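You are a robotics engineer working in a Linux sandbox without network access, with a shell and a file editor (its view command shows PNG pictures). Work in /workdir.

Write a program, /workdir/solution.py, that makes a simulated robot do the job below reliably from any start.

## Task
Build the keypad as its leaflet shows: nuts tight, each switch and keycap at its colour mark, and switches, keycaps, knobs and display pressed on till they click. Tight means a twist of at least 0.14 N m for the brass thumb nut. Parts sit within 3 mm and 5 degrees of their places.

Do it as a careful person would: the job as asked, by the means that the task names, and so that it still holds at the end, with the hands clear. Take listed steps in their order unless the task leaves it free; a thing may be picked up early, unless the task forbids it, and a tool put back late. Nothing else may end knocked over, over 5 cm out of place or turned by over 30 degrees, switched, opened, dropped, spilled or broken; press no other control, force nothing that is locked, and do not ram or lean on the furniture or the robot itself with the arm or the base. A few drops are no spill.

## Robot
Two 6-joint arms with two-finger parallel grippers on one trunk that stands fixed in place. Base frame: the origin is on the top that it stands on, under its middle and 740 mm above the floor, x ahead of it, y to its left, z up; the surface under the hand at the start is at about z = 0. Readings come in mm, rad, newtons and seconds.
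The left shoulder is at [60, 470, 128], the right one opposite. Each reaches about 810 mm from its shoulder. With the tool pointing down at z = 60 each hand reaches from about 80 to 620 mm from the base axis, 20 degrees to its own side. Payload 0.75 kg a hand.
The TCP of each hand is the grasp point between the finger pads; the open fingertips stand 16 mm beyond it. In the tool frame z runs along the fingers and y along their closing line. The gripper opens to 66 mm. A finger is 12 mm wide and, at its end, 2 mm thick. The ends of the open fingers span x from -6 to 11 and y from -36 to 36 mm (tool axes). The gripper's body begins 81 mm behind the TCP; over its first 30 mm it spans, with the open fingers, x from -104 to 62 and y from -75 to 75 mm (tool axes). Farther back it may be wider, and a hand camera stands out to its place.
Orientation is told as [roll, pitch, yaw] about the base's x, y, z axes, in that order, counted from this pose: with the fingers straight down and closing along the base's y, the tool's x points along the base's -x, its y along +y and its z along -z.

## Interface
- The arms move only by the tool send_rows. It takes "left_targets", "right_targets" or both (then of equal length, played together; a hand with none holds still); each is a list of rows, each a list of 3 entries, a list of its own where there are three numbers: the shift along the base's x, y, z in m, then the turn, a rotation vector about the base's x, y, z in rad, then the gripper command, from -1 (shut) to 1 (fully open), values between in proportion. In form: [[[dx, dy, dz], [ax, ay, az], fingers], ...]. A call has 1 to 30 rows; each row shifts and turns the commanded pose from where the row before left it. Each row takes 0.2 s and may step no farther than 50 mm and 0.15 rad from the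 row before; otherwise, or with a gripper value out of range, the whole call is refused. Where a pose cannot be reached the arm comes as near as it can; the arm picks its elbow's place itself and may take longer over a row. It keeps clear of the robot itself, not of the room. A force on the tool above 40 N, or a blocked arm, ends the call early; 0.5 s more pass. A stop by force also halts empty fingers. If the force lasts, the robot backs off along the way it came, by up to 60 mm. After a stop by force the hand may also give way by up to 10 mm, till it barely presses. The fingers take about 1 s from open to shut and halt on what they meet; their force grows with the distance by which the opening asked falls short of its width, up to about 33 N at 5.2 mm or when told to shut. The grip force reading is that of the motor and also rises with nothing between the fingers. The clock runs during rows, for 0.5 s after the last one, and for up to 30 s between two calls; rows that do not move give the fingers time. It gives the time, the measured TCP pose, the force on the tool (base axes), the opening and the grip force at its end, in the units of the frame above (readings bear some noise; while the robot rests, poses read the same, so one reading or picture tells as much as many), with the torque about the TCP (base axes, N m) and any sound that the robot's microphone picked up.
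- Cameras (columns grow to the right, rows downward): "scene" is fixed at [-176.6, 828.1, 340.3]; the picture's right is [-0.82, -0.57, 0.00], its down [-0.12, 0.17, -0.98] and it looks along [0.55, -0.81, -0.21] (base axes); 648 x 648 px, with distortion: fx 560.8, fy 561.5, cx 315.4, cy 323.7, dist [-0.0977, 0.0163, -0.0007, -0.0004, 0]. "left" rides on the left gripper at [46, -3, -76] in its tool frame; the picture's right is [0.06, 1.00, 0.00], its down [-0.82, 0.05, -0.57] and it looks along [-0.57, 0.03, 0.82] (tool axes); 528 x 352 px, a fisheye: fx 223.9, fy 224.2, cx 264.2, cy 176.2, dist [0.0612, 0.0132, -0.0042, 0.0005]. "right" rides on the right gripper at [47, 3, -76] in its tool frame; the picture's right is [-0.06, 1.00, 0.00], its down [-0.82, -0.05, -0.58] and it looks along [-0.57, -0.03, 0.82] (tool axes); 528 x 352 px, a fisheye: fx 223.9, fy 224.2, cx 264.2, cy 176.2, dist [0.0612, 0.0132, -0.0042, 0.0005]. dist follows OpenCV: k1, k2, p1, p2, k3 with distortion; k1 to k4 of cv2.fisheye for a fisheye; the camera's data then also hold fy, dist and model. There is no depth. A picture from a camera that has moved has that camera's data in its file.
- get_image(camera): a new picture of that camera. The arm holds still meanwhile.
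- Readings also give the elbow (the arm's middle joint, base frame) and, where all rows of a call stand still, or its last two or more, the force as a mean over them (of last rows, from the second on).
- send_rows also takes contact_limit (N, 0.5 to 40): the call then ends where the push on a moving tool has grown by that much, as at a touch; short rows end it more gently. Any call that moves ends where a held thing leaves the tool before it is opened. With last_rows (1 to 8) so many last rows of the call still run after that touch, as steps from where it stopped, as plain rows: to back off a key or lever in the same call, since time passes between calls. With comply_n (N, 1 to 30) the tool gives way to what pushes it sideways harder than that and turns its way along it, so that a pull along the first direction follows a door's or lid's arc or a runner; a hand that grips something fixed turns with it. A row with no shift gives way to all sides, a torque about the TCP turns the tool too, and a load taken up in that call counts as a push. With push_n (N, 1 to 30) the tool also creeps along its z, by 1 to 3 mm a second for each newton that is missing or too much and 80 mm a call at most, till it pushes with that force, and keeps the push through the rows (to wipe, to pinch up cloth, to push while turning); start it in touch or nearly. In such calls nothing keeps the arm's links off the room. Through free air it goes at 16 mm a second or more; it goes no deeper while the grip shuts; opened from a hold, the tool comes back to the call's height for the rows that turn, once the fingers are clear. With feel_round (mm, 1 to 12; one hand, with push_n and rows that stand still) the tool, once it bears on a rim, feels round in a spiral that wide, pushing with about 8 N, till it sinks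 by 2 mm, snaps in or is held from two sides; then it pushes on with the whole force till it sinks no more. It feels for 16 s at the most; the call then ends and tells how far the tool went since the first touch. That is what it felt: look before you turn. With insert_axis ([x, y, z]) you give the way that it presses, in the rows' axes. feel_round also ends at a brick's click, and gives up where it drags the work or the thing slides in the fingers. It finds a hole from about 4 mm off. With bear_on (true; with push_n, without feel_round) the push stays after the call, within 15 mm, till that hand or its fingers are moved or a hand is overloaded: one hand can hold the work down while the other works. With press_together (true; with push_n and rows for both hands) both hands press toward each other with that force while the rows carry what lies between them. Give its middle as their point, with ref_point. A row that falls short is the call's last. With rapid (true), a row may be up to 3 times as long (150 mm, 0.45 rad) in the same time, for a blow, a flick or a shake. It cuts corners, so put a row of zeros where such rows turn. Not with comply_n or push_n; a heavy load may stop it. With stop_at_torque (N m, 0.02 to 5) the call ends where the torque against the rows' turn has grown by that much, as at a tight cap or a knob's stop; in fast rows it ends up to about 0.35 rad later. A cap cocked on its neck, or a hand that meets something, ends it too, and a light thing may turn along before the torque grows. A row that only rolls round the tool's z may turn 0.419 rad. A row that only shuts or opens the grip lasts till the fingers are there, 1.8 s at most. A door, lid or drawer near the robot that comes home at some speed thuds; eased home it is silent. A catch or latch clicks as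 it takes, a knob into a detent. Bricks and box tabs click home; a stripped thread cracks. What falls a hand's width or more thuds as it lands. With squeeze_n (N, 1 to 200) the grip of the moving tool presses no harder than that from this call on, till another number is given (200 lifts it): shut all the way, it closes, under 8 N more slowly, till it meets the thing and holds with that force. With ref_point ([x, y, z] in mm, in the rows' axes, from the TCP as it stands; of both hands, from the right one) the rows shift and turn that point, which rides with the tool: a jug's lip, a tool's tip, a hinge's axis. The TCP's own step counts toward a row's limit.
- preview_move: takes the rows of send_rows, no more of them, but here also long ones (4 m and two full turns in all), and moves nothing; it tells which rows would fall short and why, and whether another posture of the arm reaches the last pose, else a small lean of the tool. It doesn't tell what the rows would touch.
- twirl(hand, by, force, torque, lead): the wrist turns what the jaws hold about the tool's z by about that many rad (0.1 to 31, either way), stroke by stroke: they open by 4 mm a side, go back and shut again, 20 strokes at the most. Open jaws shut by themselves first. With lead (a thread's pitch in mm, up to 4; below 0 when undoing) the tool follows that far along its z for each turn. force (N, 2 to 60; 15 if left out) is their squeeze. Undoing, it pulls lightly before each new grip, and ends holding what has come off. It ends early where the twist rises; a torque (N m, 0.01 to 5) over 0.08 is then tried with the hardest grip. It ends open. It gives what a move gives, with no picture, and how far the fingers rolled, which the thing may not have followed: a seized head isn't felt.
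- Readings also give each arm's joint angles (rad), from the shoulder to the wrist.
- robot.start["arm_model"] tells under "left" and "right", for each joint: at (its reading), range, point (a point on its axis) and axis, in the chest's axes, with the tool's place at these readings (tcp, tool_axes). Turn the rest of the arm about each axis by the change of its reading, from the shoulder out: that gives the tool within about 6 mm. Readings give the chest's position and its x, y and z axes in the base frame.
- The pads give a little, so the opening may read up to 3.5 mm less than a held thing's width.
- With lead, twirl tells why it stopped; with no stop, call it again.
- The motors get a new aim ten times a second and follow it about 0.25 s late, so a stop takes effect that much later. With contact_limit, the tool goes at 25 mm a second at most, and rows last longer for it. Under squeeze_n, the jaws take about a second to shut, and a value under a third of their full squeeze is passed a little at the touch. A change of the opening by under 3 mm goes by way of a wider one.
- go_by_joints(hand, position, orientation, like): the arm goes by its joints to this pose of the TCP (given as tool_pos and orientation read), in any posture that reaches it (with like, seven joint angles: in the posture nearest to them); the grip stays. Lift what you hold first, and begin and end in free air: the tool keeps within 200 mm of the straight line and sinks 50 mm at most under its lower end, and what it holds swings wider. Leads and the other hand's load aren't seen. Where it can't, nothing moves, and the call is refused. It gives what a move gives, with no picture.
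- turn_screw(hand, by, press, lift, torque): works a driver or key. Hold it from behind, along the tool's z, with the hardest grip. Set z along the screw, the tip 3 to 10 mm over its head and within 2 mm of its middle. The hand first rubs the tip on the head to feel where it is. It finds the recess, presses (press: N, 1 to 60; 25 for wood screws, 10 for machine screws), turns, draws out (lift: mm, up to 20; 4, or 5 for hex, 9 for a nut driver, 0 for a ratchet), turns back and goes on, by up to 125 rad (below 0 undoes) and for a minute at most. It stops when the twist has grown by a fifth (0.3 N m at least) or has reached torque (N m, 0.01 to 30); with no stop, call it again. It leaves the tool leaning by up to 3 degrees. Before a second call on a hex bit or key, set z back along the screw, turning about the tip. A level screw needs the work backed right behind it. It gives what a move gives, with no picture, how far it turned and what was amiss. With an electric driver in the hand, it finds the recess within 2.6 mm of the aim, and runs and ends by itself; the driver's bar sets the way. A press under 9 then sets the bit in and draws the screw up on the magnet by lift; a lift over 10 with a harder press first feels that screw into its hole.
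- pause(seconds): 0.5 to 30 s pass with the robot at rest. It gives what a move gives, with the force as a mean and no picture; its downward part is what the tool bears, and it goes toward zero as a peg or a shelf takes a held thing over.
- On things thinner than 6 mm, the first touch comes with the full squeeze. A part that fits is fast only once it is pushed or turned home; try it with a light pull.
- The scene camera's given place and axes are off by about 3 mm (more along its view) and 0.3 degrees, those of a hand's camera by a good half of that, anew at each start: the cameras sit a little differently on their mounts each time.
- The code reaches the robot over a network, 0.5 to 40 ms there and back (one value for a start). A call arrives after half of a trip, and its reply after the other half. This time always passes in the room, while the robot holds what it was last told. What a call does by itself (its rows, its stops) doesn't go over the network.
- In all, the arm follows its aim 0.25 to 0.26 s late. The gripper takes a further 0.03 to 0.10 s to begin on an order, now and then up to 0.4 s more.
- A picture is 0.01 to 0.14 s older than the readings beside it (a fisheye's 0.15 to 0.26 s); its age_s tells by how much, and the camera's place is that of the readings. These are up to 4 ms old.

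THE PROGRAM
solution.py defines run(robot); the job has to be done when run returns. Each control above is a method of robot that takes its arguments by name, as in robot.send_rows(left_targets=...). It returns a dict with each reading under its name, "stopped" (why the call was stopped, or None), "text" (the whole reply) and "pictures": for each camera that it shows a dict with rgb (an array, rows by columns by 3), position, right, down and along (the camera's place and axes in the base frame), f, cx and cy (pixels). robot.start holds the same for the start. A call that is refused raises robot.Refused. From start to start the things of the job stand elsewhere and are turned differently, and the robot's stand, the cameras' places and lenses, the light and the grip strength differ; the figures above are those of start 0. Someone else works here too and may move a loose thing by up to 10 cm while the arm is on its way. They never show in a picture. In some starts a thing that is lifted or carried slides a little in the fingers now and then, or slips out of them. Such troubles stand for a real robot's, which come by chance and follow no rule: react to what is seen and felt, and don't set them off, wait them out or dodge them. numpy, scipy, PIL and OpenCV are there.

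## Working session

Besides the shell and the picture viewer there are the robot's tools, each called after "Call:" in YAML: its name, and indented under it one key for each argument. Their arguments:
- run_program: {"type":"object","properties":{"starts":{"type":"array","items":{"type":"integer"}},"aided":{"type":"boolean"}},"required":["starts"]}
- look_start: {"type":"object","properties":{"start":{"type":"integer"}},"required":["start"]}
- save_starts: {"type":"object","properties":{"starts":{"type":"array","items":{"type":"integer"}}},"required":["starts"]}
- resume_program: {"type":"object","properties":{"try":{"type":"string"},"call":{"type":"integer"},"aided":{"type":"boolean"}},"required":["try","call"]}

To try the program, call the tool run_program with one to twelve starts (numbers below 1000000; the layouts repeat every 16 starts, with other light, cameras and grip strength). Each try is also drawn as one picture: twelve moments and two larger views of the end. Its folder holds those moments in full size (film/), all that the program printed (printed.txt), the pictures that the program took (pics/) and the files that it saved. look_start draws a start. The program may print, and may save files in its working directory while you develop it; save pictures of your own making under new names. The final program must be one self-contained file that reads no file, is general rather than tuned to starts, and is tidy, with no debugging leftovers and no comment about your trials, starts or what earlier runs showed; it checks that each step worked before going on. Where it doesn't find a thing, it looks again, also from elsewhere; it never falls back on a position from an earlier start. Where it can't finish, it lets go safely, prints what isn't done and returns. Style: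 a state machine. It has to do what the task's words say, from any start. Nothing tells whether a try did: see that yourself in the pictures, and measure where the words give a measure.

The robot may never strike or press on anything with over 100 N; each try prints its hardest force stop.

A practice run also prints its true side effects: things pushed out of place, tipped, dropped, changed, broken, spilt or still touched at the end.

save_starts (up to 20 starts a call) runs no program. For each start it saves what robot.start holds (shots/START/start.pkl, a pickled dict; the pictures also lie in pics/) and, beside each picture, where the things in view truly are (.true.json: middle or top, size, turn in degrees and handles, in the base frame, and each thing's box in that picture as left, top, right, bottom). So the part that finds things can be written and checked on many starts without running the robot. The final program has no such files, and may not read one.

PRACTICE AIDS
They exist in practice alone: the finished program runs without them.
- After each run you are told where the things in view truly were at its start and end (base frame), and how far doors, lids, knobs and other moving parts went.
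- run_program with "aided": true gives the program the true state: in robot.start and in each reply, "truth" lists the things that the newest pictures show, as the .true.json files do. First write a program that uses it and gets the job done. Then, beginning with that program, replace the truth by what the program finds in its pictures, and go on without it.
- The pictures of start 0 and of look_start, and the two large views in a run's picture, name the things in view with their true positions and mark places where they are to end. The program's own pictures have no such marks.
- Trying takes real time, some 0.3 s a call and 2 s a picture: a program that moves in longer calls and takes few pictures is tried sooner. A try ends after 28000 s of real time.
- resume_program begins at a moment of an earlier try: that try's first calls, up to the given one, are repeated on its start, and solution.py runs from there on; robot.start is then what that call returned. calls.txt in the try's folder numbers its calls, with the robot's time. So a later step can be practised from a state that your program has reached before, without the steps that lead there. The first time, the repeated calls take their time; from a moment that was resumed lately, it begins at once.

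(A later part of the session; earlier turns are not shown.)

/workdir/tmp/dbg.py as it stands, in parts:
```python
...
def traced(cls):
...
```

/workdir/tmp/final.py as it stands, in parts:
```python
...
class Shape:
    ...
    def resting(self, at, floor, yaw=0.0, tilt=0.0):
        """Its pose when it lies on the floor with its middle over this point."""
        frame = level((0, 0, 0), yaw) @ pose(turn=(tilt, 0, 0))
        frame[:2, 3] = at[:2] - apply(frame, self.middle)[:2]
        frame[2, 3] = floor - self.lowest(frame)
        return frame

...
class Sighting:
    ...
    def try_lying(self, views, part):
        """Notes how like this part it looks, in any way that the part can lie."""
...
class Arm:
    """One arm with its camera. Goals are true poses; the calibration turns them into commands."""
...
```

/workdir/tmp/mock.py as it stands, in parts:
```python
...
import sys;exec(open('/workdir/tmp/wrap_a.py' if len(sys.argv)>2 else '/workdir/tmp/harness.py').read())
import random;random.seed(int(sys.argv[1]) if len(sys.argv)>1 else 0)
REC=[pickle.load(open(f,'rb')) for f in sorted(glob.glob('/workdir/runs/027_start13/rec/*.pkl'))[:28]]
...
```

```bash
cd /workdir; head -12 tmp/dev.py | cut -c1-200; grep -n "#dbg" src/*.py | grep -v "log(" | cut -c1-160
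python3 - <<'E'
s=open('/workdir/tmp/mock.py').read()
s=s.replace("import random;random.seed","_L=Arm.look;exec(open('/workdir/tmp/final.py').read());traced(Job)\nimport random;random.seed")
open('/workdir/tmp/mock_tidy.py','w').write(s)
E
(python3 tmp/mock_tidy.py 2 > /tmp/m2.txt 2>&1 &)
cat > tmp/eq.py <<'E'
import glob,pickle,numpy as np
def load(s):
    g={};exec(s,g);return g
old=load(''.join(l for f in sorted(glob.glob('/workdir/tmp/src_ctx17b/[a-y]_*.py')) for l in open(f) if not l.rstrip().endswith('#dbg')))
new=load(open('/workdir/tmp/final.py').read())
R=[pickle.load(open(f,'rb')) for f in sorted(glob.glob('/workdir/runs/035_start160/rec/*.pkl'))[:28]]
res=[]
for g in (old,new):
    def views(rs):
        c=g['Calibration'](rs[0]['h']);return [g['View'](r['pic'],c,r['op'],(1,1,1)) for r in rs]
    L,V=views(R[:12]),views(R[12:])
    o=[g['locate'](L,g['DAMPER'],(17,),g['BOARDS_REGION'])[0].round(6).tolist()]
    case=g['level']((300,100,10),1.5);mat=g['find_mat'](V)
    S=g['find_sightings'](V,g['footprint'](g['CASE'],case),np.array([(230,-330),(400,-150)]))
    S[-1].try_lying(V,('switch','red'));S[0].try_lying(V,('cap','red'))
    o+=[[(s.at.round(5).tolist(),{k:round(float(v[0]),6) for k,v in s.fits.items()}) for s in S]]
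    T=g['find_strays'](V,g['level']((300,-220,-6),1.5),mat,('switch','red'),[])
    o+=[[s.at.round(5).tolist() for s in T]]
    for kind in g['SHAPES']:
        o+=[g['SHAPES'][kind].inks.tolist()]
        for tilt in (0,1.7):
            o+=[[(round(x.cost,6),x.tool.round(5).tolist(),x.gap) for x in g['grips']('right',kind,g['SHAPES'][kind].resting(np.array([300,-200,0.]),8,.3,tilt),[])]]
    res.append(o);print(len(S),len(T))
print([a==b for a,b in zip(*res)])
E
python3 tmp/eq.py
```

```text
import glob,pickle,sys,time,os
import numpy as np
np.set_printoptions(precision=2,suppress=True,linewidth=200)
def log(*a): print(*a)
def ps(F): return '%s %s'%(F[:3,3].round(1),np.degrees(Rotation.from_matrix(F[:3,:3]).as_euler('xyz')).round(1))
for _f in sorted(glob.glob('/workdir/src/[a-y]_*.py')): exec(compile(open(_f).read(),_f,'exec'))
def survey_data(st):
    f=glob.glob(f'/workdir/runs/01[12]_start{st}/data.pkl')[0];return pickle.load(open(f,'rb'))
def survey_views(st,h):
    D=survey_data(st);c=Calibration(h)
    V=[View(d['pic'],c,d['r'][h+'_opening']) for d in D['data'] if d['h']==h]
    op=[v for v in V if v.opening>60];fit_mount(c,op);g=white_balance(op)
src/d_boards.py:165:    follow_outlines.last=(good,sum(entry[4] for entry in measured))  #dbg
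src/m_arm.py:331:        seen = []  #dbg
src/m_arm.py:338:            seen.append('%.1f/%.0f'%(down,load))  #dbg
src/p_job.py:174:            counts = follow_outlines.last  #dbg
src/p_job.py:655:        loose = frame  #dbg
src/p_job.py:796:            z=arm.read_pose()[2,3]  #dbg
12 1
12 1
[True, True, True, True, True, True, True, True, True, True, True, True, True, True, True, True, True, True]
```

```bash
cd /workdir; for i in $(seq 60); do grep -q END /tmp/mock_start2/log.txt && break; sleep 3; done; sort /tmp/m2.txt | uniq -c | sort -rn | cut -c1-120; tail -3 /tmp/mock_start2/log.txt; python3 tmp/build.py /workdir/solution.py | tail -1; grep -n -i -E "dbg|log\(|pickle|open\(|trial [0-9]|run 0|start [0-9]" solution.py; cp solution.py tmp/solution_B.py; cp -r src tmp/src_ctx18b
```

```text
      5 trouble in prove_nut: the nut did not stop the stroke
      2 trouble in put_board_back: the left arm was stopped on its way: the held thing left the tool
      2 trouble in press_part: the red cap did not go in
      2 trouble in align_part: the right arm was stopped on its way: the held thing left the tool
      1 trouble in tighten_nut: the nut is not tight yet
      1 trouble in set_part_down: the right arm was stopped on its way: the held thing left the tool
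      1 trouble in press_part: the purple display did not go in
      1 trouble in pick_part: the purple display has moved
      1 trouble in pick_part: the grey knob has moved
      1 trouble in lay_board: the left arm was stopped on its way: the held thing left the tool
      1 trouble in check_hold: the right arm was stopped on its way: the held thing left the tool
      1 the red cap could not be made out on its seat
      1 the purple display slipped out of the fingers
      1 the keypad is built
      1 the brass nut has borne 0.30 N m
      1 the brass nut has borne 0.28 N m
  #907 send_rows  | heard: snap
finish  #926 t=1401 cpu=106 wall=106
END 1411.1000000001334
2733 lines; over 125: []
```

Call:
run_program:
  starts: [177,179,180,181,182,183,184,185,187,188,190,191]
  aided: false

```text
start 177: the program ran to its end; ended at 2064 s after 1103 calls; force stops 0; side effects: none; picture: runs/036_start177/film.png
truly, at the start (base frame, mm): keypad case middle [347.0, -48.0, 20.0], turned -7.0 degrees; keypad circuit board middle [250.0, 273.0, 29.0], turned -90.0 degrees; damper frame middle [331.0, 273.0, 22.0], turned -90.0 degrees; switch plate middle [394.0, 273.0, 21.0], turned -90.0 degrees; brass thumb nut middle [432.0, -208.0, 15.0], turned 145.0 degrees; brass thumb nut middle [388.0, -248.0, 15.0], turned 25.0 degrees; red key switch middle [276.0, -328.0, 15.0], turned 142.0 degrees; brown key switch middle [237.0, -167.0, 15.0], turned 10.0 degrees; blue key switch middle [96.0, -301.0, 7.0], turned -165.0 degrees; white key switch middle [215.0, -279.0, 15.0], turned -101.0 degrees; green key switch middle [99.0, -360.0, 7.0], turned 45.0 degrees; yellow key switch middle [207.0, -200.0, 15.0], turned -48.0 degrees;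 red keycap middle [323.0, -228.0, 13.0], turned 2.0 degrees; brown keycap middle [309.0, -364.0, 13.0], turned -90.0 degrees; blue keycap middle [309.0, -267.0, 13.0], turned -90.0 degrees; white keycap middle [355.0, -489.0, 5.0], turned 80.0 degrees
truly, at the end (base frame, mm): keypad case middle [316.0, -20.0, 20.0], turned -32.0 degrees; keypad circuit board middle [315.0, -23.0, 29.0], turned -31.0 degrees; switch plate middle [308.0, -34.0, 26.0], turned -31.0 degrees; brass thumb nut middle [373.0, -73.0, 33.0], turned 140.0 degrees; brass thumb nut middle [244.0, 7.0, 33.0], turned -81.0 degrees; red key switch middle [268.0, -9.0, 29.0], turned -121.0 degrees; brown key switch middle [284.0, -19.0, 29.0], turned 148.0 degrees; red keycap middle [268.0, -9.0, 38.0], turned 148.0 degrees; brown keycap middle [284.0, -19.0, 38.0], turned 59.0 degrees; blue keycap middle [301.0, -29.0, 38.0], turned 58.0 degrees; white keycap middle [317.0, -39.0, 38.0], turned 59.0 degrees; green keycap middle [333.0, -49.0, 38.0], turned -122.0 degrees; yellow keycap middle [349.0, -58.0, 38.0], turned -122.0 degrees; encoder knob middle [234.0, 43.0, 36.0], turned 7.0 degrees; encoder knob middle [411.0, -65.0, 36.0], turned -120.0 degrees; display module middle [324.0, -9.0, 27.0], turned 148.0 degrees
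the brass nut has borne 0.20 N m
the brass nut has borne 0.26 N m
the keypad is built

start 179: the program ran to its end; ended at 2214 s after 1188 calls; force stops 0; side effects: none; picture: runs/036_start179/film.png
truly, at the start (base frame, mm): keypad case middle [427.0, 59.0, 20.0], turned -77.0 degrees; keypad circuit board middle [248.0, 290.0, 29.0], turned -90.0 degrees; damper frame middle [329.0, 290.0, 22.0], turned -90.0 degrees; switch plate middle [393.0, 290.0, 21.0], turned -90.0 degrees; brass thumb nut middle [388.0, -111.0, 15.0], turned 173.0 degrees; brass thumb nut middle [431.0, -200.0, 15.0], turned 64.0 degrees; red key switch middle [267.0, -272.0, 15.0], turned -69.0 degrees; brown key switch middle [234.0, -145.0, 15.0], turned -156.0 degrees; blue key switch middle [253.0, -390.0, 15.0], turned -90.0 degrees; white key switch middle [220.0, -242.0, 15.0], turned -159.0 degrees; green key switch middle [186.0, -335.0, 15.0], turned 176.0 degrees; yellow key switch middle [245.0, -190.0, 15.0], turned 17.0 degrees; red keycap middle [307.0, -201.0, 13.0], turned -90.0 degrees; brown keycap middle [331.0, -355.0, 13.0], turned -91.0 degrees; blue keycap middle [307.0, -250.0, 13.0], turned -90.0 degrees; white keycap middle [287.0, -424.0, 11.0], turned 165.0 degrees
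truly, at the end (base frame, mm): keypad case middle [318.0, -10.0, 20.0], turned -29.0 degrees; keypad circuit board middle [317.0, -11.0, 29.0], turned -29.0 degrees; switch plate middle [310.0, -23.0, 26.0], turned -29.0 degrees; brass thumb nut middle [244.0, 14.0, 33.0], turned 73.0 degrees; brass thumb nut middle [377.0, -59.0, 33.0], turned 75.0 degrees; red key switch middle [268.0, 0.0, 29.0], turned 61.0 degrees; yellow key switch middle [352.0, -45.0, 29.0], turned -29.0 degrees; brown keycap middle [285.0, -9.0, 38.0], turned 61.0 degrees; blue keycap middle [302.0, -18.0, 38.0], turned 61.0 degrees; yellow keycap middle [352.0, -45.0, 38.0], turned -119.0 degrees; encoder knob middle [232.0, 51.0, 36.0], turned -14.0 degrees; encoder knob middle [415.0, -48.0, 36.0], turned -118.0 degrees; red trackball ball middle [299.0, 505.0, 24.0], turned 1.0 degrees; small white dish middle [299.0, 505.0, 10.0], turned 1.0 degrees; mailer leaflet middle [639.0, 440.0, 133.0], turned -90.0 degrees; trackball leaflet middle [639.0, -420.0, 133.0], turned -90.0 degrees
trouble in lay_board: the switch plate did not go over the studs
the brass nut has borne 0.21 N m
the brass nut has borne 0.20 N m
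trouble in pick_part: the white switch has moved
trouble in find_part: the white switch is not where it had been
trouble in press_part: the white switch did not go in
the keypad is built

start 180: the program ran to its end; ended at 2841 s after 1464 calls; force stops 0; side effects: none; picture: runs/036_start180/film.png
truly, at the start (base frame, mm): keypad case middle [288.0, 9.0, 19.0], turned -5.0 degrees; keypad circuit board middle [279.0, 287.0, 29.0], turned -92.0 degrees; damper frame middle [360.0, 284.0, 22.0], turned -92.0 degrees; switch plate middle [423.0, 282.0, 21.0], turned -92.0 degrees; brass thumb nut middle [417.0, -147.0, 15.0], turned 44.0 degrees; brass thumb nut middle [377.0, -224.0, 15.0], turned -92.0 degrees; red key switch middle [235.0, -300.0, 15.0], turned -6.0 degrees; brown key switch middle [221.0, -156.0, 15.0], turned -142.0 degrees; blue key switch middle [213.0, -400.0, 15.0], turned -20.0 degrees; white key switch middle [180.0, -230.0, 7.0], turned -12.0 degrees; green key switch middle [185.0, -349.0, 8.0], turned 97.0 degrees; yellow key switch middle [203.0, -194.0, 15.0], turned -149.0 degrees; red keycap middle [320.0, -206.0, 13.0], turned -92.0 degrees; brown keycap middle [314.0, -351.0, 13.0], turned -92.0 degrees; blue keycap middle [318.0, -254.0, 13.0], turned -92.0 degrees; white keycap middle [277.0, -382.0, 13.0], turned -102.0 degrees
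truly, at the end (base frame, mm): keypad case middle [324.0, -55.0, 20.0], turned -44.0 degrees; keypad circuit board middle [323.0, -56.0, 29.0], turned -44.0 degrees; damper frame middle [314.0, -66.0, 23.0], turned -44.0 degrees; switch plate middle [313.0, -66.0, 26.0], turned -44.0 degrees; brass thumb nut middle [258.0, -14.0, 33.0], turned -87.0 degrees; brass thumb nut middle [369.0, -119.0, 33.0], turned -40.0 degrees; red keycap middle [279.0, -33.0, 38.0], turned 137.0 degrees; brown keycap middle [293.0, -46.0, 38.0], turned -44.0 degrees; blue keycap middle [307.0, -59.0, 38.0], turned 46.0 degrees; white keycap middle [320.0, -72.0, 38.0], turned 137.0 degrees; green keycap middle [334.0, -85.0, 38.0], turned -134.0 degrees; yellow keycap middle [348.0, -98.0, 38.0], turned 46.0 degrees; encoder knob middle [257.0, 26.0, 36.0], turned 43.0 degrees; encoder knob middle [408.0, -118.0, 36.0], turned -74.0 degrees; display module middle [334.0, -45.0, 27.0], turned 137.0 degrees; red trackball ball middle [257.0, 535.0, 24.0], turned 6.0 degrees
the brass nut has borne 0.23 N m
trouble in tighten_nut: the nut is not tight yet
the brass nut has borne 0.17 N m
trouble in check_hold: the right arm was stopped on its way: stopped in row 18 (right hand): the held thing left the tool; the commanded pose is now the measured one
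the blue switch slipped out of the fingers
trouble in find_part: the yellow switch had to be searched for anew
trouble in press_part: the red cap did not go in
trouble in press_part: the red cap did not go in
trouble in check_hold: the right arm was stopped on its way: stopped in row 4 (right hand): the held thing left the tool; the commanded pose is now the measured one
the red cap slipped out of the fingers
trouble in press_part: the white cap did not go in
the keypad is built

start 181: the program ran to its end; ended at 1689 s after 926 calls; force stops 0; side effects: none; picture: runs/036_start181/film.png
truly, at the start (base frame, mm): keypad case middle [231.0, -15.0, 20.0], turned 152.0 degrees; keypad circuit board middle [198.0, 290.0, 29.0], turned -90.0 degrees; damper frame middle [279.0, 290.0, 22.0], turned -90.0 degrees; switch plate middle [342.0, 290.0, 21.0], turned -90.0 degrees; brass thumb nut middle [360.0, -168.0, 15.0], turned -109.0 degrees; brass thumb nut middle [411.0, -218.0, 15.0], turned -177.0 degrees; red key switch middle [203.0, -296.0, 15.0], turned -90.0 degrees; brown key switch middle [203.0, -155.0, 15.0], turned -90.0 degrees; blue key switch middle [221.0, -399.0, 15.0], turned 47.0 degrees; white key switch middle [180.0, -265.0, 15.0], turned 8.0 degrees; green key switch middle [195.0, -350.0, 15.0], turned 177.0 degrees; yellow key switch middle [238.0, -185.0, 15.0], turned -106.0 degrees; red keycap middle [298.0, -181.0, 13.0], turned 71.0 degrees; brown keycap middle [257.0, -347.0, 13.0], turned -90.0 degrees; blue keycap middle [257.0, -250.0, 13.0], turned -90.0 degrees; white keycap middle [285.0, -430.0, 9.0], turned -57.0 degrees
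truly, at the end (base frame, mm): keypad case middle [284.0, -20.0, 20.0], turned 137.0 degrees; keypad circuit board middle [284.0, -18.0, 29.0], turned 137.0 degrees; damper frame middle [293.0, -8.0, 23.0], turned 137.0 degrees; switch plate middle [294.0, -9.0, 25.0], turned 137.0 degrees; brass thumb nut middle [349.0, -61.0, 33.0], turned -54.0 degrees; brass thumb nut middle [239.0, 43.0, 33.0], turned 51.0 degrees; brown key switch middle [315.0, -29.0, 29.0], turned -133.0 degrees; red keycap middle [328.0, -42.0, 38.0], turned -43.0 degrees; brown keycap middle [315.0, -29.0, 38.0], turned -133.0 degrees; blue keycap middle [301.0, -16.0, 38.0], turned -133.0 degrees; white keycap middle [287.0, -3.0, 38.0], turned -134.0 degrees; green keycap middle [273.0, 10.0, 38.0], turned 47.0 degrees; yellow keycap middle [259.0, 24.0, 38.0], turned 47.0 degrees; encoder knob middle [199.0, 43.0, 36.0], turned 156.0 degrees; encoder knob middle [351.0, -99.0, 36.0], turned -112.0 degrees; display module middle [273.0, -30.0, 26.0], turned 137.0 degrees
the brass nut has borne 0.26 N m
the brass nut has borne 0.23 N m
the keypad is built

start 182: the program ran to its end; ended at 2176 s after 1173 calls; force stops 4, the hardest at 42 N; side effects: none; picture: runs/036_start182/film.png
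truly, at the start (base frame, mm): keypad case middle [363.0, 10.0, 20.0], turned 3.0 degrees; keypad circuit board middle [457.0, 195.0, 17.0], turned -90.0 degrees; damper frame middle [329.0, 290.0, 22.0], turned -90.0 degrees; switch plate middle [392.0, 290.0, 21.0], turned -90.0 degrees; brass thumb nut middle [440.0, -109.0, 15.0], turned 88.0 degrees; brass thumb nut middle [366.0, -204.0, 15.0], turned -142.0 degrees; red key switch middle [242.0, -296.0, 15.0], turned -124.0 degrees; brown key switch middle [281.0, -137.0, 15.0], turned -156.0 degrees; blue key switch middle [236.0, -447.0, 7.0], turned 67.0 degrees; white key switch middle [278.0, -254.0, 15.0], turned -30.0 degrees; green key switch middle [253.0, -343.0, 15.0], turned -90.0 degrees; yellow key switch middle [253.0, -202.0, 15.0], turned -90.0 degrees; red keycap middle [307.0, -201.0, 13.0], turned -90.0 degrees; brown keycap middle [307.0, -347.0, 13.0], turned -90.0 degrees; blue keycap middle [339.0, -275.0, 13.0], turned 108.0 degrees; white keycap middle [307.0, -395.0, 13.0], turned -90.0 degrees
truly, at the end (base frame, mm): keypad case middle [307.0, 1.0, 20.0], turned -29.0 degrees; keypad circuit board middle [306.0, 1.0, 29.0], turned -29.0 degrees; damper frame middle [300.0, -11.0, 23.0], turned -29.0 degrees; switch plate middle [299.0, -12.0, 26.0], turned -29.0 degrees; brass thumb nut middle [234.0, 25.0, 33.0], turned -78.0 degrees; brass thumb nut middle [367.0, -48.0, 33.0], turned -75.0 degrees; red key switch middle [258.0, 11.0, 29.0], turned -29.0 degrees; brown key switch middle [275.0, 2.0, 29.0], turned -29.0 degrees; blue key switch middle [291.0, -7.0, 29.0], turned 61.0 degrees; white key switch middle [308.0, -16.0, 29.0], turned -119.0 degrees; green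 key switch middle [325.0, -26.0, 29.0], turned -118.0 degrees; yellow key switch middle [341.0, -35.0, 29.0], turned -119.0 degrees; red keycap middle [258.0, 11.0, 38.0], turned 61.0 degrees; brown keycap middle [275.0, 2.0, 38.0], turned 151.0 degrees; blue keycap middle [291.0, -7.0, 38.0], turned -119.0 degrees; white keycap middle [308.0, -16.0, 38.0], turned -119.0 degrees
the brass nut has borne 0.27 N m
the brass nut has borne 0.26 N m
trouble in check_hold: the right arm was stopped on its way: stopped in row 3 (right hand): the held thing left the tool; the commanded pose is now the measured one
the red switch slipped out of the fingers
trouble in align_part: the right arm was stopped on its way: stopped in row 11 (right hand): the held thing left the tool; the commanded pose is now the measured one
the blue switch slipped out of the fingers
trouble in check_hold: the right arm was stopped on its way: stopped in row 20 (right hand): the held thing left the tool; the commanded pose is now the measured one
the brown cap slipped out of the fingers
trouble in pick_part: the right arm was stopped on its way: stopped in row 3 (right hand): the force on the tool passed its limit at 41 N (the readings are from after the stop); the commanded pose is now the measured one
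trouble in pick_part: the right arm was stopped on its way: stopped in row 3 (right hand): the force on the tool passed its limit at 41 N (the readings are from after the stop); the commanded pose is now the measured one
trouble in pick_part: the right arm was stopped on its way: stopped in row 3 (right hand): the force on the tool passed its limit at 42 N (the readings are from after the stop); the commanded pose is now the measured one
trouble in pick_part: the fingers missed the purple display
the keypad is built

start 183: the program ran to its end; ended at 2072 s after 1133 calls; force stops 0; side effects: none; picture: runs/036_start183/film.png
truly, at the start (base frame, mm): keypad case middle [257.0, 10.0, 20.0], turned -90.0 degrees; keypad circuit board middle [487.0, 79.0, 17.0], turned -98.0 degrees; damper frame middle [329.0, 290.0, 22.0], turned -90.0 degrees; switch plate middle [392.0, 290.0, 21.0], turned -90.0 degrees; brass thumb nut middle [348.0, -130.0, 15.0], turned 45.0 degrees; brass thumb nut middle [365.0, -217.0, 15.0], turned -90.0 degrees; red key switch middle [174.0, -260.0, 7.0], turned -178.0 degrees; brown key switch middle [99.0, -39.0, 7.0], turned -41.0 degrees; blue key switch middle [227.0, -411.0, 15.0], turned -160.0 degrees; white key switch middle [216.0, -240.0, 15.0], turned -13.0 degrees; green key switch middle [241.0, -332.0, 15.0], turned 64.0 degrees; yellow key switch middle [204.0, -164.0, 15.0], turned -136.0 degrees; red keycap middle [294.0, -209.0, 13.0], turned 35.0 degrees; brown keycap middle [326.0, -339.0, 13.0], turned 68.0 degrees; blue keycap middle [307.0, -250.0, 13.0], turned -90.0 degrees; white keycap middle [326.0, -398.0, 13.0], turned 178.0 degrees
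truly, at the end (base frame, mm): keypad case middle [306.0, -19.0, 20.0], turned -36.0 degrees; keypad circuit board middle [305.0, -19.0, 29.0], turned -36.0 degrees; damper frame middle [297.0, -31.0, 23.0], turned -36.0 degrees; switch plate middle [297.0, -31.0, 26.0], turned -36.0 degrees; brass thumb nut middle [236.0, 14.0, 33.0], turned 6.0 degrees; brass thumb nut middle [359.0, -76.0, 33.0], turned -25.0 degrees; red key switch middle [259.0, -2.0, 29.0], turned -36.0 degrees; brown key switch middle [274.0, -13.0, 29.0], turned 144.0 degrees; blue key switch middle [289.0, -24.0, 29.0], turned -37.0 degrees; white key switch middle [305.0, -36.0, 29.0], turned -126.0 degrees; green key switch middle [320.0, -47.0, 29.0], turned -36.0 degrees; yellow key switch middle [335.0, -58.0, 29.0], turned -127.0 degrees; red keycap middle [259.0, -2.0, 38.0], turned 144.0 degrees; brown keycap middle [274.0, -13.0, 38.0], turned 143.0 degrees; blue keycap middle [289.0, -24.0, 38.0], turned 53.0 degrees; white keycap middle [305.0, -36.0, 38.0], turned 144.0 degrees
the brass nut has borne 0.26 N m
the brass nut has borne 0.18 N m
trouble in check_hold: the right arm was stopped on its way: stopped in row 5 (right hand): the held thing left the tool; the commanded pose is now the measured one
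the yellow switch slipped out of the fingers
the keypad is built

start 184: the program ran to its end; ended at 2717 s after 1363 calls; force stops 0; side effects: none; picture: runs/036_start184/film.png
truly, at the start (base frame, mm): keypad case middle [411.0, 25.0, 20.0], turned 91.0 degrees; keypad circuit board middle [248.0, 290.0, 29.0], turned -90.0 degrees; damper frame middle [329.0, 290.0, 22.0], turned -90.0 degrees; switch plate middle [393.0, 290.0, 21.0], turned -90.0 degrees; brass thumb nut middle [412.0, -149.0, 15.0], turned -32.0 degrees; brass thumb nut middle [389.0, -231.0, 15.0], turned -108.0 degrees; red key switch middle [241.0, -309.0, 15.0], turned -72.0 degrees; brown key switch middle [157.0, -57.0, 7.0], turned -66.0 degrees; blue key switch middle [206.0, -442.0, 7.0], turned -85.0 degrees; white key switch middle [271.0, -253.0, 15.0], turned 30.0 degrees; green key switch middle [250.0, -389.0, 15.0], turned 136.0 degrees; yellow key switch middle [218.0, -160.0, 15.0], turned -57.0 degrees; red keycap middle [287.0, -189.0, 13.0], turned 65.0 degrees; brown keycap middle [307.0, -347.0, 13.0], turned -90.0 degrees; blue keycap middle [341.0, -247.0, 13.0], turned 102.0 degrees; white keycap middle [293.0, -419.0, 13.0], turned -55.0 degrees
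truly, at the end (base frame, mm): keypad case middle [299.0, -20.0, 20.0], turned 144.0 degrees; keypad circuit board middle [301.0, -19.0, 29.0], turned 145.0 degrees; switch plate middle [308.0, -8.0, 26.0], turned 144.0 degrees; brass thumb nut middle [370.0, -52.0, 33.0], turned 29.0 degrees; brass thumb nut middle [246.0, 36.0, 33.0], turned 141.0 degrees; brown key switch middle [331.0, -25.0, 29.0], turned 144.0 degrees; yellow key switch middle [269.0, 19.0, 29.0], turned 54.0 degrees; red keycap middle [347.0, -36.0, 38.0], turned -36.0 degrees; brown keycap middle [331.0, -25.0, 38.0], turned -125.0 degrees; blue keycap middle [316.0, -14.0, 38.0], turned 55.0 degrees; white keycap middle [300.0, -3.0, 38.0], turned -125.0 degrees; green keycap middle [285.0, 8.0, 38.0], turned -35.0 degrees; yellow keycap middle [269.0, 19.0, 38.0], turned 54.0 degrees; encoder knob middle [377.0, -91.0, 36.0], turned 178.0 degrees; encoder knob middle [208.0, 30.0, 36.0], turned -141.0 degrees; display module middle [291.0, -32.0, 27.0], turned -35.0 degrees
the brass nut has borne 0.25 N m
the brass nut has borne 0.17 N m
trouble in align_part: the right arm was stopped on its way: stopped in row 4 (right hand): the held thing left the tool; the commanded pose is now the measured one
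the green switch slipped out of the fingers
trouble in find_part: the green switch is not where it had been
trouble in check_hold: the right arm was stopped on its way: stopped in row 16 (right hand): the held thing left the tool; the commanded pose is now the measured one
the white cap slipped out of the fingers
trouble in pick_part: the white cap is no longer in the hand
the white cap slipped out of the fingers
trouble in press_part: the white cap did not go in
the keypad is built

start 185: the program ran to its end; ended at 1992 s after 1046 calls; force stops 0; side effects: none; picture: runs/036_start185/film.png
truly, at the start (base frame, mm): keypad case middle [276.0, 50.0, 19.0], turned -178.0 degrees; keypad circuit board middle [261.0, 281.0, 29.0], turned -90.0 degrees; damper frame middle [342.0, 280.0, 22.0], turned -90.0 degrees; switch plate middle [405.0, 280.0, 21.0], turned -90.0 degrees; brass thumb nut middle [426.0, -167.0, 15.0], turned -129.0 degrees; brass thumb nut middle [433.0, -245.0, 15.0], turned 22.0 degrees; red key switch middle [262.0, -288.0, 15.0], turned 32.0 degrees; brown key switch middle [234.0, -162.0, 15.0], turned 7.0 degrees; blue key switch middle [211.0, -421.0, 15.0], turned 7.0 degrees; white key switch middle [219.0, -271.0, 15.0], turned -134.0 degrees; green key switch middle [250.0, -339.0, 15.0], turned -128.0 degrees; yellow key switch middle [281.0, -211.0, 15.0], turned 93.0 degrees; red keycap middle [330.0, -214.0, 13.0], turned 156.0 degrees; brown keycap middle [316.0, -357.0, 13.0], turned -90.0 degrees; blue keycap middle [317.0, -260.0, 13.0], turned -90.0 degrees; white keycap middle [402.0, -521.0, 5.0], turned 121.0 degrees
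truly, at the end (base frame, mm): keypad case middle [331.0, -16.0, 20.0], turned 151.0 degrees; keypad circuit board middle [332.0, -14.0, 29.0], turned 151.0 degrees; damper frame middle [339.0, -3.0, 23.0], turned 151.0 degrees; switch plate middle [339.0, -3.0, 26.0], turned 151.0 degrees; brass thumb nut middle [405.0, -40.0, 33.0], turned -116.0 degrees; brass thumb nut middle [272.0, 34.0, 33.0], turned -152.0 degrees; red key switch middle [380.0, -26.0, 29.0], turned -29.0 degrees; brown key switch middle [364.0, -17.0, 29.0], turned -30.0 degrees; blue key switch middle [347.0, -8.0, 29.0], turned -119.0 degrees; white key switch middle [330.0, 1.0, 29.0], turned -29.0 degrees; green key switch middle [314.0, 11.0, 29.0], turned -29.0 degrees; yellow key switch middle [297.0, 20.0, 29.0], turned -119.0 degrees; red keycap middle [380.0, -26.0, 38.0], turned 60.0 degrees; brown keycap middle [364.0, -17.0, 38.0], turned -119.0 degrees; blue keycap middle [347.0, -8.0, 38.0], turned -119.0 degrees; white keycap middle [330.0, 1.0, 38.0], turned 150.0 degrees
the brass nut has borne 0.28 N m
the brass nut has borne 0.22 N m
trouble in check_hold: the right arm was stopped on its way: stopped in row 7 (right hand): the held thing left the tool; the commanded pose is now the measured one
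the blue switch slipped out of the fingers
the keypad is built

start 187: the program ran to its end; ended at 3299 s after 1794 calls; force stops 0; side effects: none; picture: runs/036_start187/film.png
truly, at the start (base frame, mm): keypad case middle [402.0, -40.0, 20.0], turned -150.0 degrees; keypad circuit board middle [266.0, 287.0, 29.0], turned -90.0 degrees; damper frame middle [347.0, 287.0, 22.0], turned -90.0 degrees; switch plate middle [410.0, 287.0, 21.0], turned -90.0 degrees; brass thumb nut middle [384.0, -168.0, 15.0], turned -90.0 degrees; brass thumb nut middle [377.0, -229.0, 15.0], turned 76.0 degrees; red key switch middle [273.0, -299.0, 15.0], turned -90.0 degrees; brown key switch middle [100.0, -51.0, 7.0], turned -128.0 degrees; blue key switch middle [175.0, -382.0, 7.0], turned -3.0 degrees; white key switch middle [165.0, -185.0, 7.0], turned -78.0 degrees; green key switch middle [36.0, -263.0, 7.0], turned -17.0 degrees; yellow key switch middle [39.0, -140.0, 7.0], turned 6.0 degrees; red keycap middle [327.0, -205.0, 13.0], turned -90.0 degrees; brown keycap middle [307.0, -347.0, 13.0], turned 43.0 degrees; blue keycap middle [327.0, -253.0, 13.0], turned -90.0 degrees; white keycap middle [327.0, -399.0, 13.0], turned -90.0 degrees
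truly, at the end (base frame, mm): keypad case middle [316.0, -42.0, 20.0], turned 155.0 degrees; keypad circuit board middle [317.0, -40.0, 29.0], turned 155.0 degrees; switch plate middle [323.0, -27.0, 26.0], turned 154.0 degrees; brass thumb nut middle [391.0, -61.0, 33.0], turned -1.0 degrees; brass thumb nut middle [254.0, 5.0, 33.0], turned -37.0 degrees; brown key switch middle [348.0, -40.0, 31.0], turned -116.0 degrees; blue key switch middle [271.0, -41.0, 28.0], turned -21.0 degrees; white key switch middle [314.0, -24.0, 29.0], turned 65.0 degrees; red keycap middle [365.0, -48.0, 39.0], turned -108.0 degrees; brown keycap middle [348.0, -40.0, 40.0], turned -27.0 degrees; blue keycap middle [342.0, -75.0, 30.0], turned -129.0 degrees; white keycap middle [314.0, -24.0, 38.0], turned 64.0 degrees; green keycap middle [297.0, -15.0, 39.0], turned -25.0 degrees; yellow keycap middle [280.0, -7.0, 38.0], turned 156.0 degrees; encoder knob middle [405.0, -98.0, 36.0], turned -25.0 degrees; encoder knob middle [217.0, -8.0, 36.0], turned 155.0 degrees
the brass nut has borne 0.19 N m
trouble in prove_nut: the nut did not stop the stroke
the brass nut has borne 0.24 N m
trouble in align_part: the right arm was stopped on its way: stopped in row 5 (right hand): the held thing left the tool; the commanded pose is now the measured one
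the blue cap slipped out of the fingers
trouble in align_part: the right arm was stopped on its way: stopped in row 13 (right hand): the held thing left the tool; the commanded pose is now the measured one
the yellow cap slipped out of the fingers
trouble in press_again: the yellow switch popped out
trouble in press_again: the green cap popped out
trouble in press_part: the purple display did not go in
trouble in press_part: the purple display did not go in
the blue cap could not be made out on its seat
not done: a part that popped out and did not click again

start 188: the program ran to its end; ended at 2524 s after 1241 calls; force stops 0; side effects: none; picture: runs/036_start188/film.png
truly, at the start (base frame, mm): keypad case middle [374.0, 2.0, 20.0], turned -10.0 degrees; keypad circuit board middle [248.0, 290.0, 29.0], turned -90.0 degrees; damper frame middle [329.0, 290.0, 22.0], turned -90.0 degrees; switch plate middle [392.0, 290.0, 21.0], turned -90.0 degrees; brass thumb nut middle [394.0, -149.0, 15.0], turned -34.0 degrees; brass thumb nut middle [363.0, -194.0, 15.0], turned -101.0 degrees; red key switch middle [211.0, -283.0, 15.0], turned 177.0 degrees; brown key switch middle [203.0, -132.0, 15.0], turned 27.0 degrees; blue key switch middle [232.0, -419.0, 15.0], turned -116.0 degrees; white key switch middle [200.0, -250.0, 15.0], turned -24.0 degrees; green key switch middle [209.0, -337.0, 15.0], turned -139.0 degrees; yellow key switch middle [173.0, -176.0, 8.0], turned 6.0 degrees; red keycap middle [307.0, -201.0, 13.0], turned -90.0 degrees; brown keycap middle [310.0, -337.0, 13.0], turned -10.0 degrees; blue keycap middle [307.0, -250.0, 13.0], turned -90.0 degrees; white keycap middle [342.0, -442.0, 5.0], turned 149.0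 degrees
truly, at the end (base frame, mm): keypad case middle [311.0, -4.0, 20.0], turned -34.0 degrees; keypad circuit board middle [310.0, -5.0, 29.0], turned -34.0 degrees; damper frame middle [302.0, -16.0, 23.0], turned -34.0 degrees; switch plate middle [302.0, -16.0, 25.0], turned -34.0 degrees; brass thumb nut middle [240.0, 26.0, 33.0], turned -149.0 degrees; brass thumb nut middle [366.0, -59.0, 33.0], turned -41.0 degrees; red key switch middle [263.0, 11.0, 29.0], turned -34.0 degrees; yellow key switch middle [342.0, -42.0, 29.0], turned -34.0 degrees; red keycap middle [263.0, 11.0, 38.0], turned 56.0 degrees; brown keycap middle [279.0, 0.0, 38.0], turned -124.0 degrees; blue keycap middle [295.0, -11.0, 38.0], turned 56.0 degrees; white keycap middle [311.0, -21.0, 38.0], turned 56.0 degrees; green keycap middle [326.0, -32.0, 38.0], turned 56.0 degrees; yellow keycap middle [342.0, -42.0, 38.0], turned -124.0 degrees; encoder knob middle [404.0, -51.0, 36.0], turned 99.0 degrees; encoder knob middle [231.0, 64.0, 36.0], turned 154.0 degrees
trouble in lay_board: the case was not where it had been
the brass nut has borne 0.23 N m
the brass nut has borne 0.23 N m
trouble in align_part: the right arm was stopped on its way: stopped in row 12 (right hand): the held thing left the tool; the commanded pose is now the measured one
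the white switch slipped out of the fingers
trouble in pick_part: the white switch is no longer in the hand
the white switch slipped out of the fingers
trouble in align_part: the right arm was stopped on its way: stopped in row 6 (right hand): the held thing left the tool; the commanded pose is now the measured one
the brown cap slipped out of the fingers
trouble in find_part: the brown cap had to be searched for anew
the keypad is built

start 190: the program ran to its end; ended at 2908 s after 1544 calls; force stops 1, the hardest at 40 N; side effects: none; picture: runs/036_start190/film.png
truly, at the start (base frame, mm): keypad case middle [282.0, -21.0, 19.0], turned 172.0 degrees; keypad circuit board middle [151.0, 175.0, 9.0], turned -90.0 degrees; damper frame middle [329.0, 290.0, 22.0], turned -90.0 degrees; switch plate middle [392.0, 290.0, 21.0], turned -90.0 degrees; brass thumb nut middle [400.0, -176.0, 15.0], turned -178.0 degrees; brass thumb nut middle [365.0, -217.0, 15.0], turned -90.0 degrees; red key switch middle [256.0, -278.0, 15.0], turned 14.0 degrees; brown key switch middle [168.0, -155.0, 8.0], turned 125.0 degrees; blue key switch middle [268.0, -383.0, 15.0], turned -50.0 degrees; white key switch middle [223.0, -249.0, 15.0], turned 19.0 degrees; green key switch middle [122.0, -358.0, 7.0], turned 54.0 degrees; yellow key switch middle [177.0, -215.0, 7.0], turned 161.0 degrees; red keycap middle [327.0, -187.0, 13.0], turned -2.0 degrees; brown keycap middle [307.0, -347.0, 13.0], turned -90.0 degrees; blue keycap middle [307.0, -250.0, 13.0], turned -90.0 degrees; white keycap middle [333.0, -381.0, 13.0], turned -114.0 degrees
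truly, at the end (base frame, mm): keypad case middle [316.0, -9.0, 20.0], turned 154.0 degrees; keypad circuit board middle [317.0, -8.0, 29.0], turned 154.0 degrees; switch plate middle [324.0, 5.0, 26.0], turned 154.0 degrees; brass thumb nut middle [255.0, 38.0, 33.0], turned 75.0 degrees; brass thumb nut middle [391.0, -29.0, 33.0], turned -77.0 degrees; brown key switch middle [349.0, -8.0, 29.0], turned 64.0 degrees; yellow key switch middle [281.0, 26.0, 29.0], turned 63.0 degrees; red keycap middle [366.0, -16.0, 38.0], turned -27.0 degrees; brown keycap middle [349.0, -8.0, 38.0], turned 153.0 degrees; blue keycap middle [332.0, 0.0, 38.0], turned -117.0 degrees; white keycap middle [315.0, 9.0, 38.0], turned -27.0 degrees; green keycap middle [298.0, 17.0, 38.0], turned 64.0 degrees; yellow keycap middle [281.0, 26.0, 38.0], turned 154.0 degrees; encoder knob middle [218.0, 25.0, 36.0], turned -25.0 degrees; encoder knob middle [404.0, -67.0, 36.0], turned 46.0 degrees; display module middle [310.0, -22.0, 26.0], turned -26.0 degrees
the brass nut has borne 0.22 N m
the brass nut has borne 0.20 N m
trouble in check_hold: the right arm was stopped on its way: stopped in row 5 (right hand): the held thing left the tool; the commanded pose is now the measured one
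the blue switch slipped out of the fingers
trouble in pick_part: the white switch is no longer in the hand
the white switch slipped out of the fingers
not done: a part that popped out and did not click again

start 191: the program ran to its end; ended at 3546 s after 1642 calls; force stops 0; side effects: none; picture: runs/036_start191/film.png
truly, at the start (base frame, mm): keypad case middle [393.0, 55.0, 19.0], turned 7.0 degrees; keypad circuit board middle [236.0, 290.0, 29.0], turned -90.0 degrees; damper frame middle [317.0, 290.0, 22.0], turned -90.0 degrees; switch plate middle [381.0, 291.0, 21.0], turned -90.0 degrees; brass thumb nut middle [423.0, -119.0, 15.0], turned -171.0 degrees; brass thumb nut middle [452.0, -205.0, 15.0], turned 156.0 degrees; red key switch middle [242.0, -296.0, 15.0], turned -90.0 degrees; brown key switch middle [242.0, -155.0, 15.0], turned -90.0 degrees; blue key switch middle [203.0, -411.0, 15.0], turned -69.0 degrees; white key switch middle [227.0, -260.0, 15.0], turned 91.0 degrees; green key switch middle [206.0, -346.0, 15.0], turned -121.0 degrees; yellow key switch middle [242.0, -202.0, 15.0], turned -90.0 degrees; red keycap middle [335.0, -229.0, 13.0], turned -13.0 degrees; brown keycap middle [297.0, -347.0, 13.0], turned -90.0 degrees; blue keycap middle [296.0, -250.0, 13.0], turned -90.0 degrees; white keycap middle [271.0, -410.0, 13.0], turned -83.0 degrees
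truly, at the end (base frame, mm): keypad case middle [311.0, -32.0, 20.0], turned -44.0 degrees; keypad circuit board middle [310.0, -32.0, 29.0], turned -44.0 degrees; switch plate middle [300.0, -42.0, 25.0], turned -44.0 degrees; brass thumb nut middle [246.0, 10.0, 33.0], turned 2.0 degrees; brass thumb nut middle [356.0, -95.0, 33.0], turned 50.0 degrees; brown key switch middle [280.0, -24.0, 32.0], turned -162.0 degrees; yellow key switch middle [335.0, -75.0, 29.0], turned -134.0 degrees; red keycap middle [266.0, -9.0, 38.0], turned 46.0 degrees; brown keycap middle [297.0, -347.0, 13.0], turned -90.0 degrees; blue keycap middle [294.0, -35.0, 38.0], turned 46.0 degrees; white keycap middle [308.0, -48.0, 38.0], turned 46.0 degrees; green keycap middle [321.0, -62.0, 38.0], turned 46.0 degrees; yellow keycap middle [335.0, -75.0, 38.0], turned 46.0 degrees; encoder knob middle [395.0, -94.0, 36.0], turned -81.0 degrees; encoder knob middle [245.0, 50.0, 36.0], turned -117.0 degrees; display module middle [321.0, -21.0, 26.0], turned -44.0 degrees
the brass nut has borne 0.24 N m
the brass nut has borne 0.19 N m
trouble in pick_part: the fingers missed the brown switch
trouble in find_part: the brown switch is not where it had been
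trouble in align_part: the right arm was stopped on its way: stopped in row 9 (right hand): the held thing left the tool; the commanded pose is now the measured one
the brown switch slipped out of the fingers
trouble in find_part: the brown switch is not where it had been
trouble in find_part: the brown switch is not where it had been
trouble in find_part: the brown switch is not where it had been
trouble in find_part: the brown switch had to be searched for anew
trouble in pick_part: the fingers missed the brown switch
trouble in pick_part: the fingers missed the brown switch
trouble in find_part: the brown switch had to be searched for anew
trouble in pick_part: the fingers missed the brown switch
trouble in align_part: the right arm was stopped on its way: stopped in row 13 (right hand): the held thing left the tool; the commanded pose is now the measured one
the green switch slipped out of the fingers
trouble in check_hold: the right arm was stopped on its way: stopped in row 13 (right hand): the held thing left the tool; the commanded pose is now the measured one
the white cap slipped out of the fingers
trouble in find_part: the brown switch had to be searched for anew
trouble in find_part: the brown switch had to be searched for anew
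trouble in find_part: the brown switch had to be searched for anew
trouble in find_part: the brown switch had to be searched for anew
trouble in find_part: the brown switch had to be searched for anew
not done: brown switch, brown cap
```

```bash
cd /workdir; for s in 187 190 191 182; do ls runs/036_start$s/pics/*.png | wc -l; done; ls runs/036_start187/pics | sed -n '1,4p;200,206p'; cat runs/036_start187/pics/$(ls runs/036_start187/pics | grep json | sed -n 100p); cat tmp/mont.py; python3 - <<'E'
import glob,json,numpy as np
for s,case,yaw in ((187,(316,-42),155),(190,(316,-9),154),(191,(311,-32),-44)):
    calls=[l.split() for l in open(f'/workdir/runs/036_start{s}/calls.txt')]
    im=[c for c in calls if c[3]=='get_image']
    J=sorted(glob.glob(f'/workdir/runs/036_start{s}/pics/*.json'))
    print(s,len(im),len(J),J[:5])
E
```

```text
278
226
435
225
000_left.json
000_left.png
000_right.json
000_right.png
152_right.png
1538_right.json
1538_right.png
1540_right.json
1540_right.png
1543_right.json
1543_right.png
{"position": [326.6, -146.3, 121.1], "right": [0.999, -0.0429, -0.0151], "down": [-0.0371, -0.9618, 0.2711], "along": [-0.0262, -0.2703, -0.9624], "f": 223.9, "cx": 264.2, "cy": 176.2, "fy": 224.2, "dist": [0.0612, 0.0132, -0.0042, 0.0005], "model": "fisheye", "age_s": 0.223}import sys,cv2,numpy as np
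# usage: mont.py out cols scale rot files...
out,cols,sc,rot=sys.argv[1],int(sys.argv[2]),float(sys.argv[3]),int(sys.argv[4])
ims=[]
for f in sys.argv[5:]:
    im=cv2.imread(f)
    if rot: im=im[::-1,::-1]
    im=cv2.resize(im,None,fx=sc,fy=sc,interpolation=cv2.INTER_CUBIC if sc>1 else cv2.INTER_AREA)
    cv2.putText(im,f.split('/')[-1][:-4],(3,14),0,0.45,(0,255,255),1)
    ims.append(im)
H=max(i.shape[0] for i in ims);W=max(i.shape[1] for i in ims)
ims=[cv2.copyMakeBorder(i,0,H-i.shape[0],0,W-i.shape[1],0) for i in ims]
while len(ims)%cols: ims.append(np.zeros_like(ims[0]))
cv2.imwrite(out,np.vstack([np.hstack(ims[i:i+cols]) for i in range(0,len(ims),cols)]))
187 275 278 ['/workdir/runs/036_start187/pics/000_left.json', '/workdir/runs/036_start187/pics/000_right.json', '/workdir/runs/036_start187/pics/000_scene.json', '/workdir/runs/036_start187/pics/003_left.json', '/workdir/runs/036_start187/pics/006_left.json']
190 223 226 ['/workdir/runs/036_start190/pics/000_left.json', '/workdir/runs/036_start190/pics/000_right.json', '/workdir/runs/036_start190/pics/000_scene.json', '/workdir/runs/036_start190/pics/003_left.json', '/workdir/runs/036_start190/pics/006_left.json']
191 432 435 ['/workdir/runs/036_start191/pics/000_left.json', '/workdir/runs/036_start191/pics/000_right.json', '/workdir/runs/036_start191/pics/000_scene.json', '/workdir/runs/036_start191/pics/003_left.json', '/workdir/runs/036_start191/pics/006_left.json']
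```

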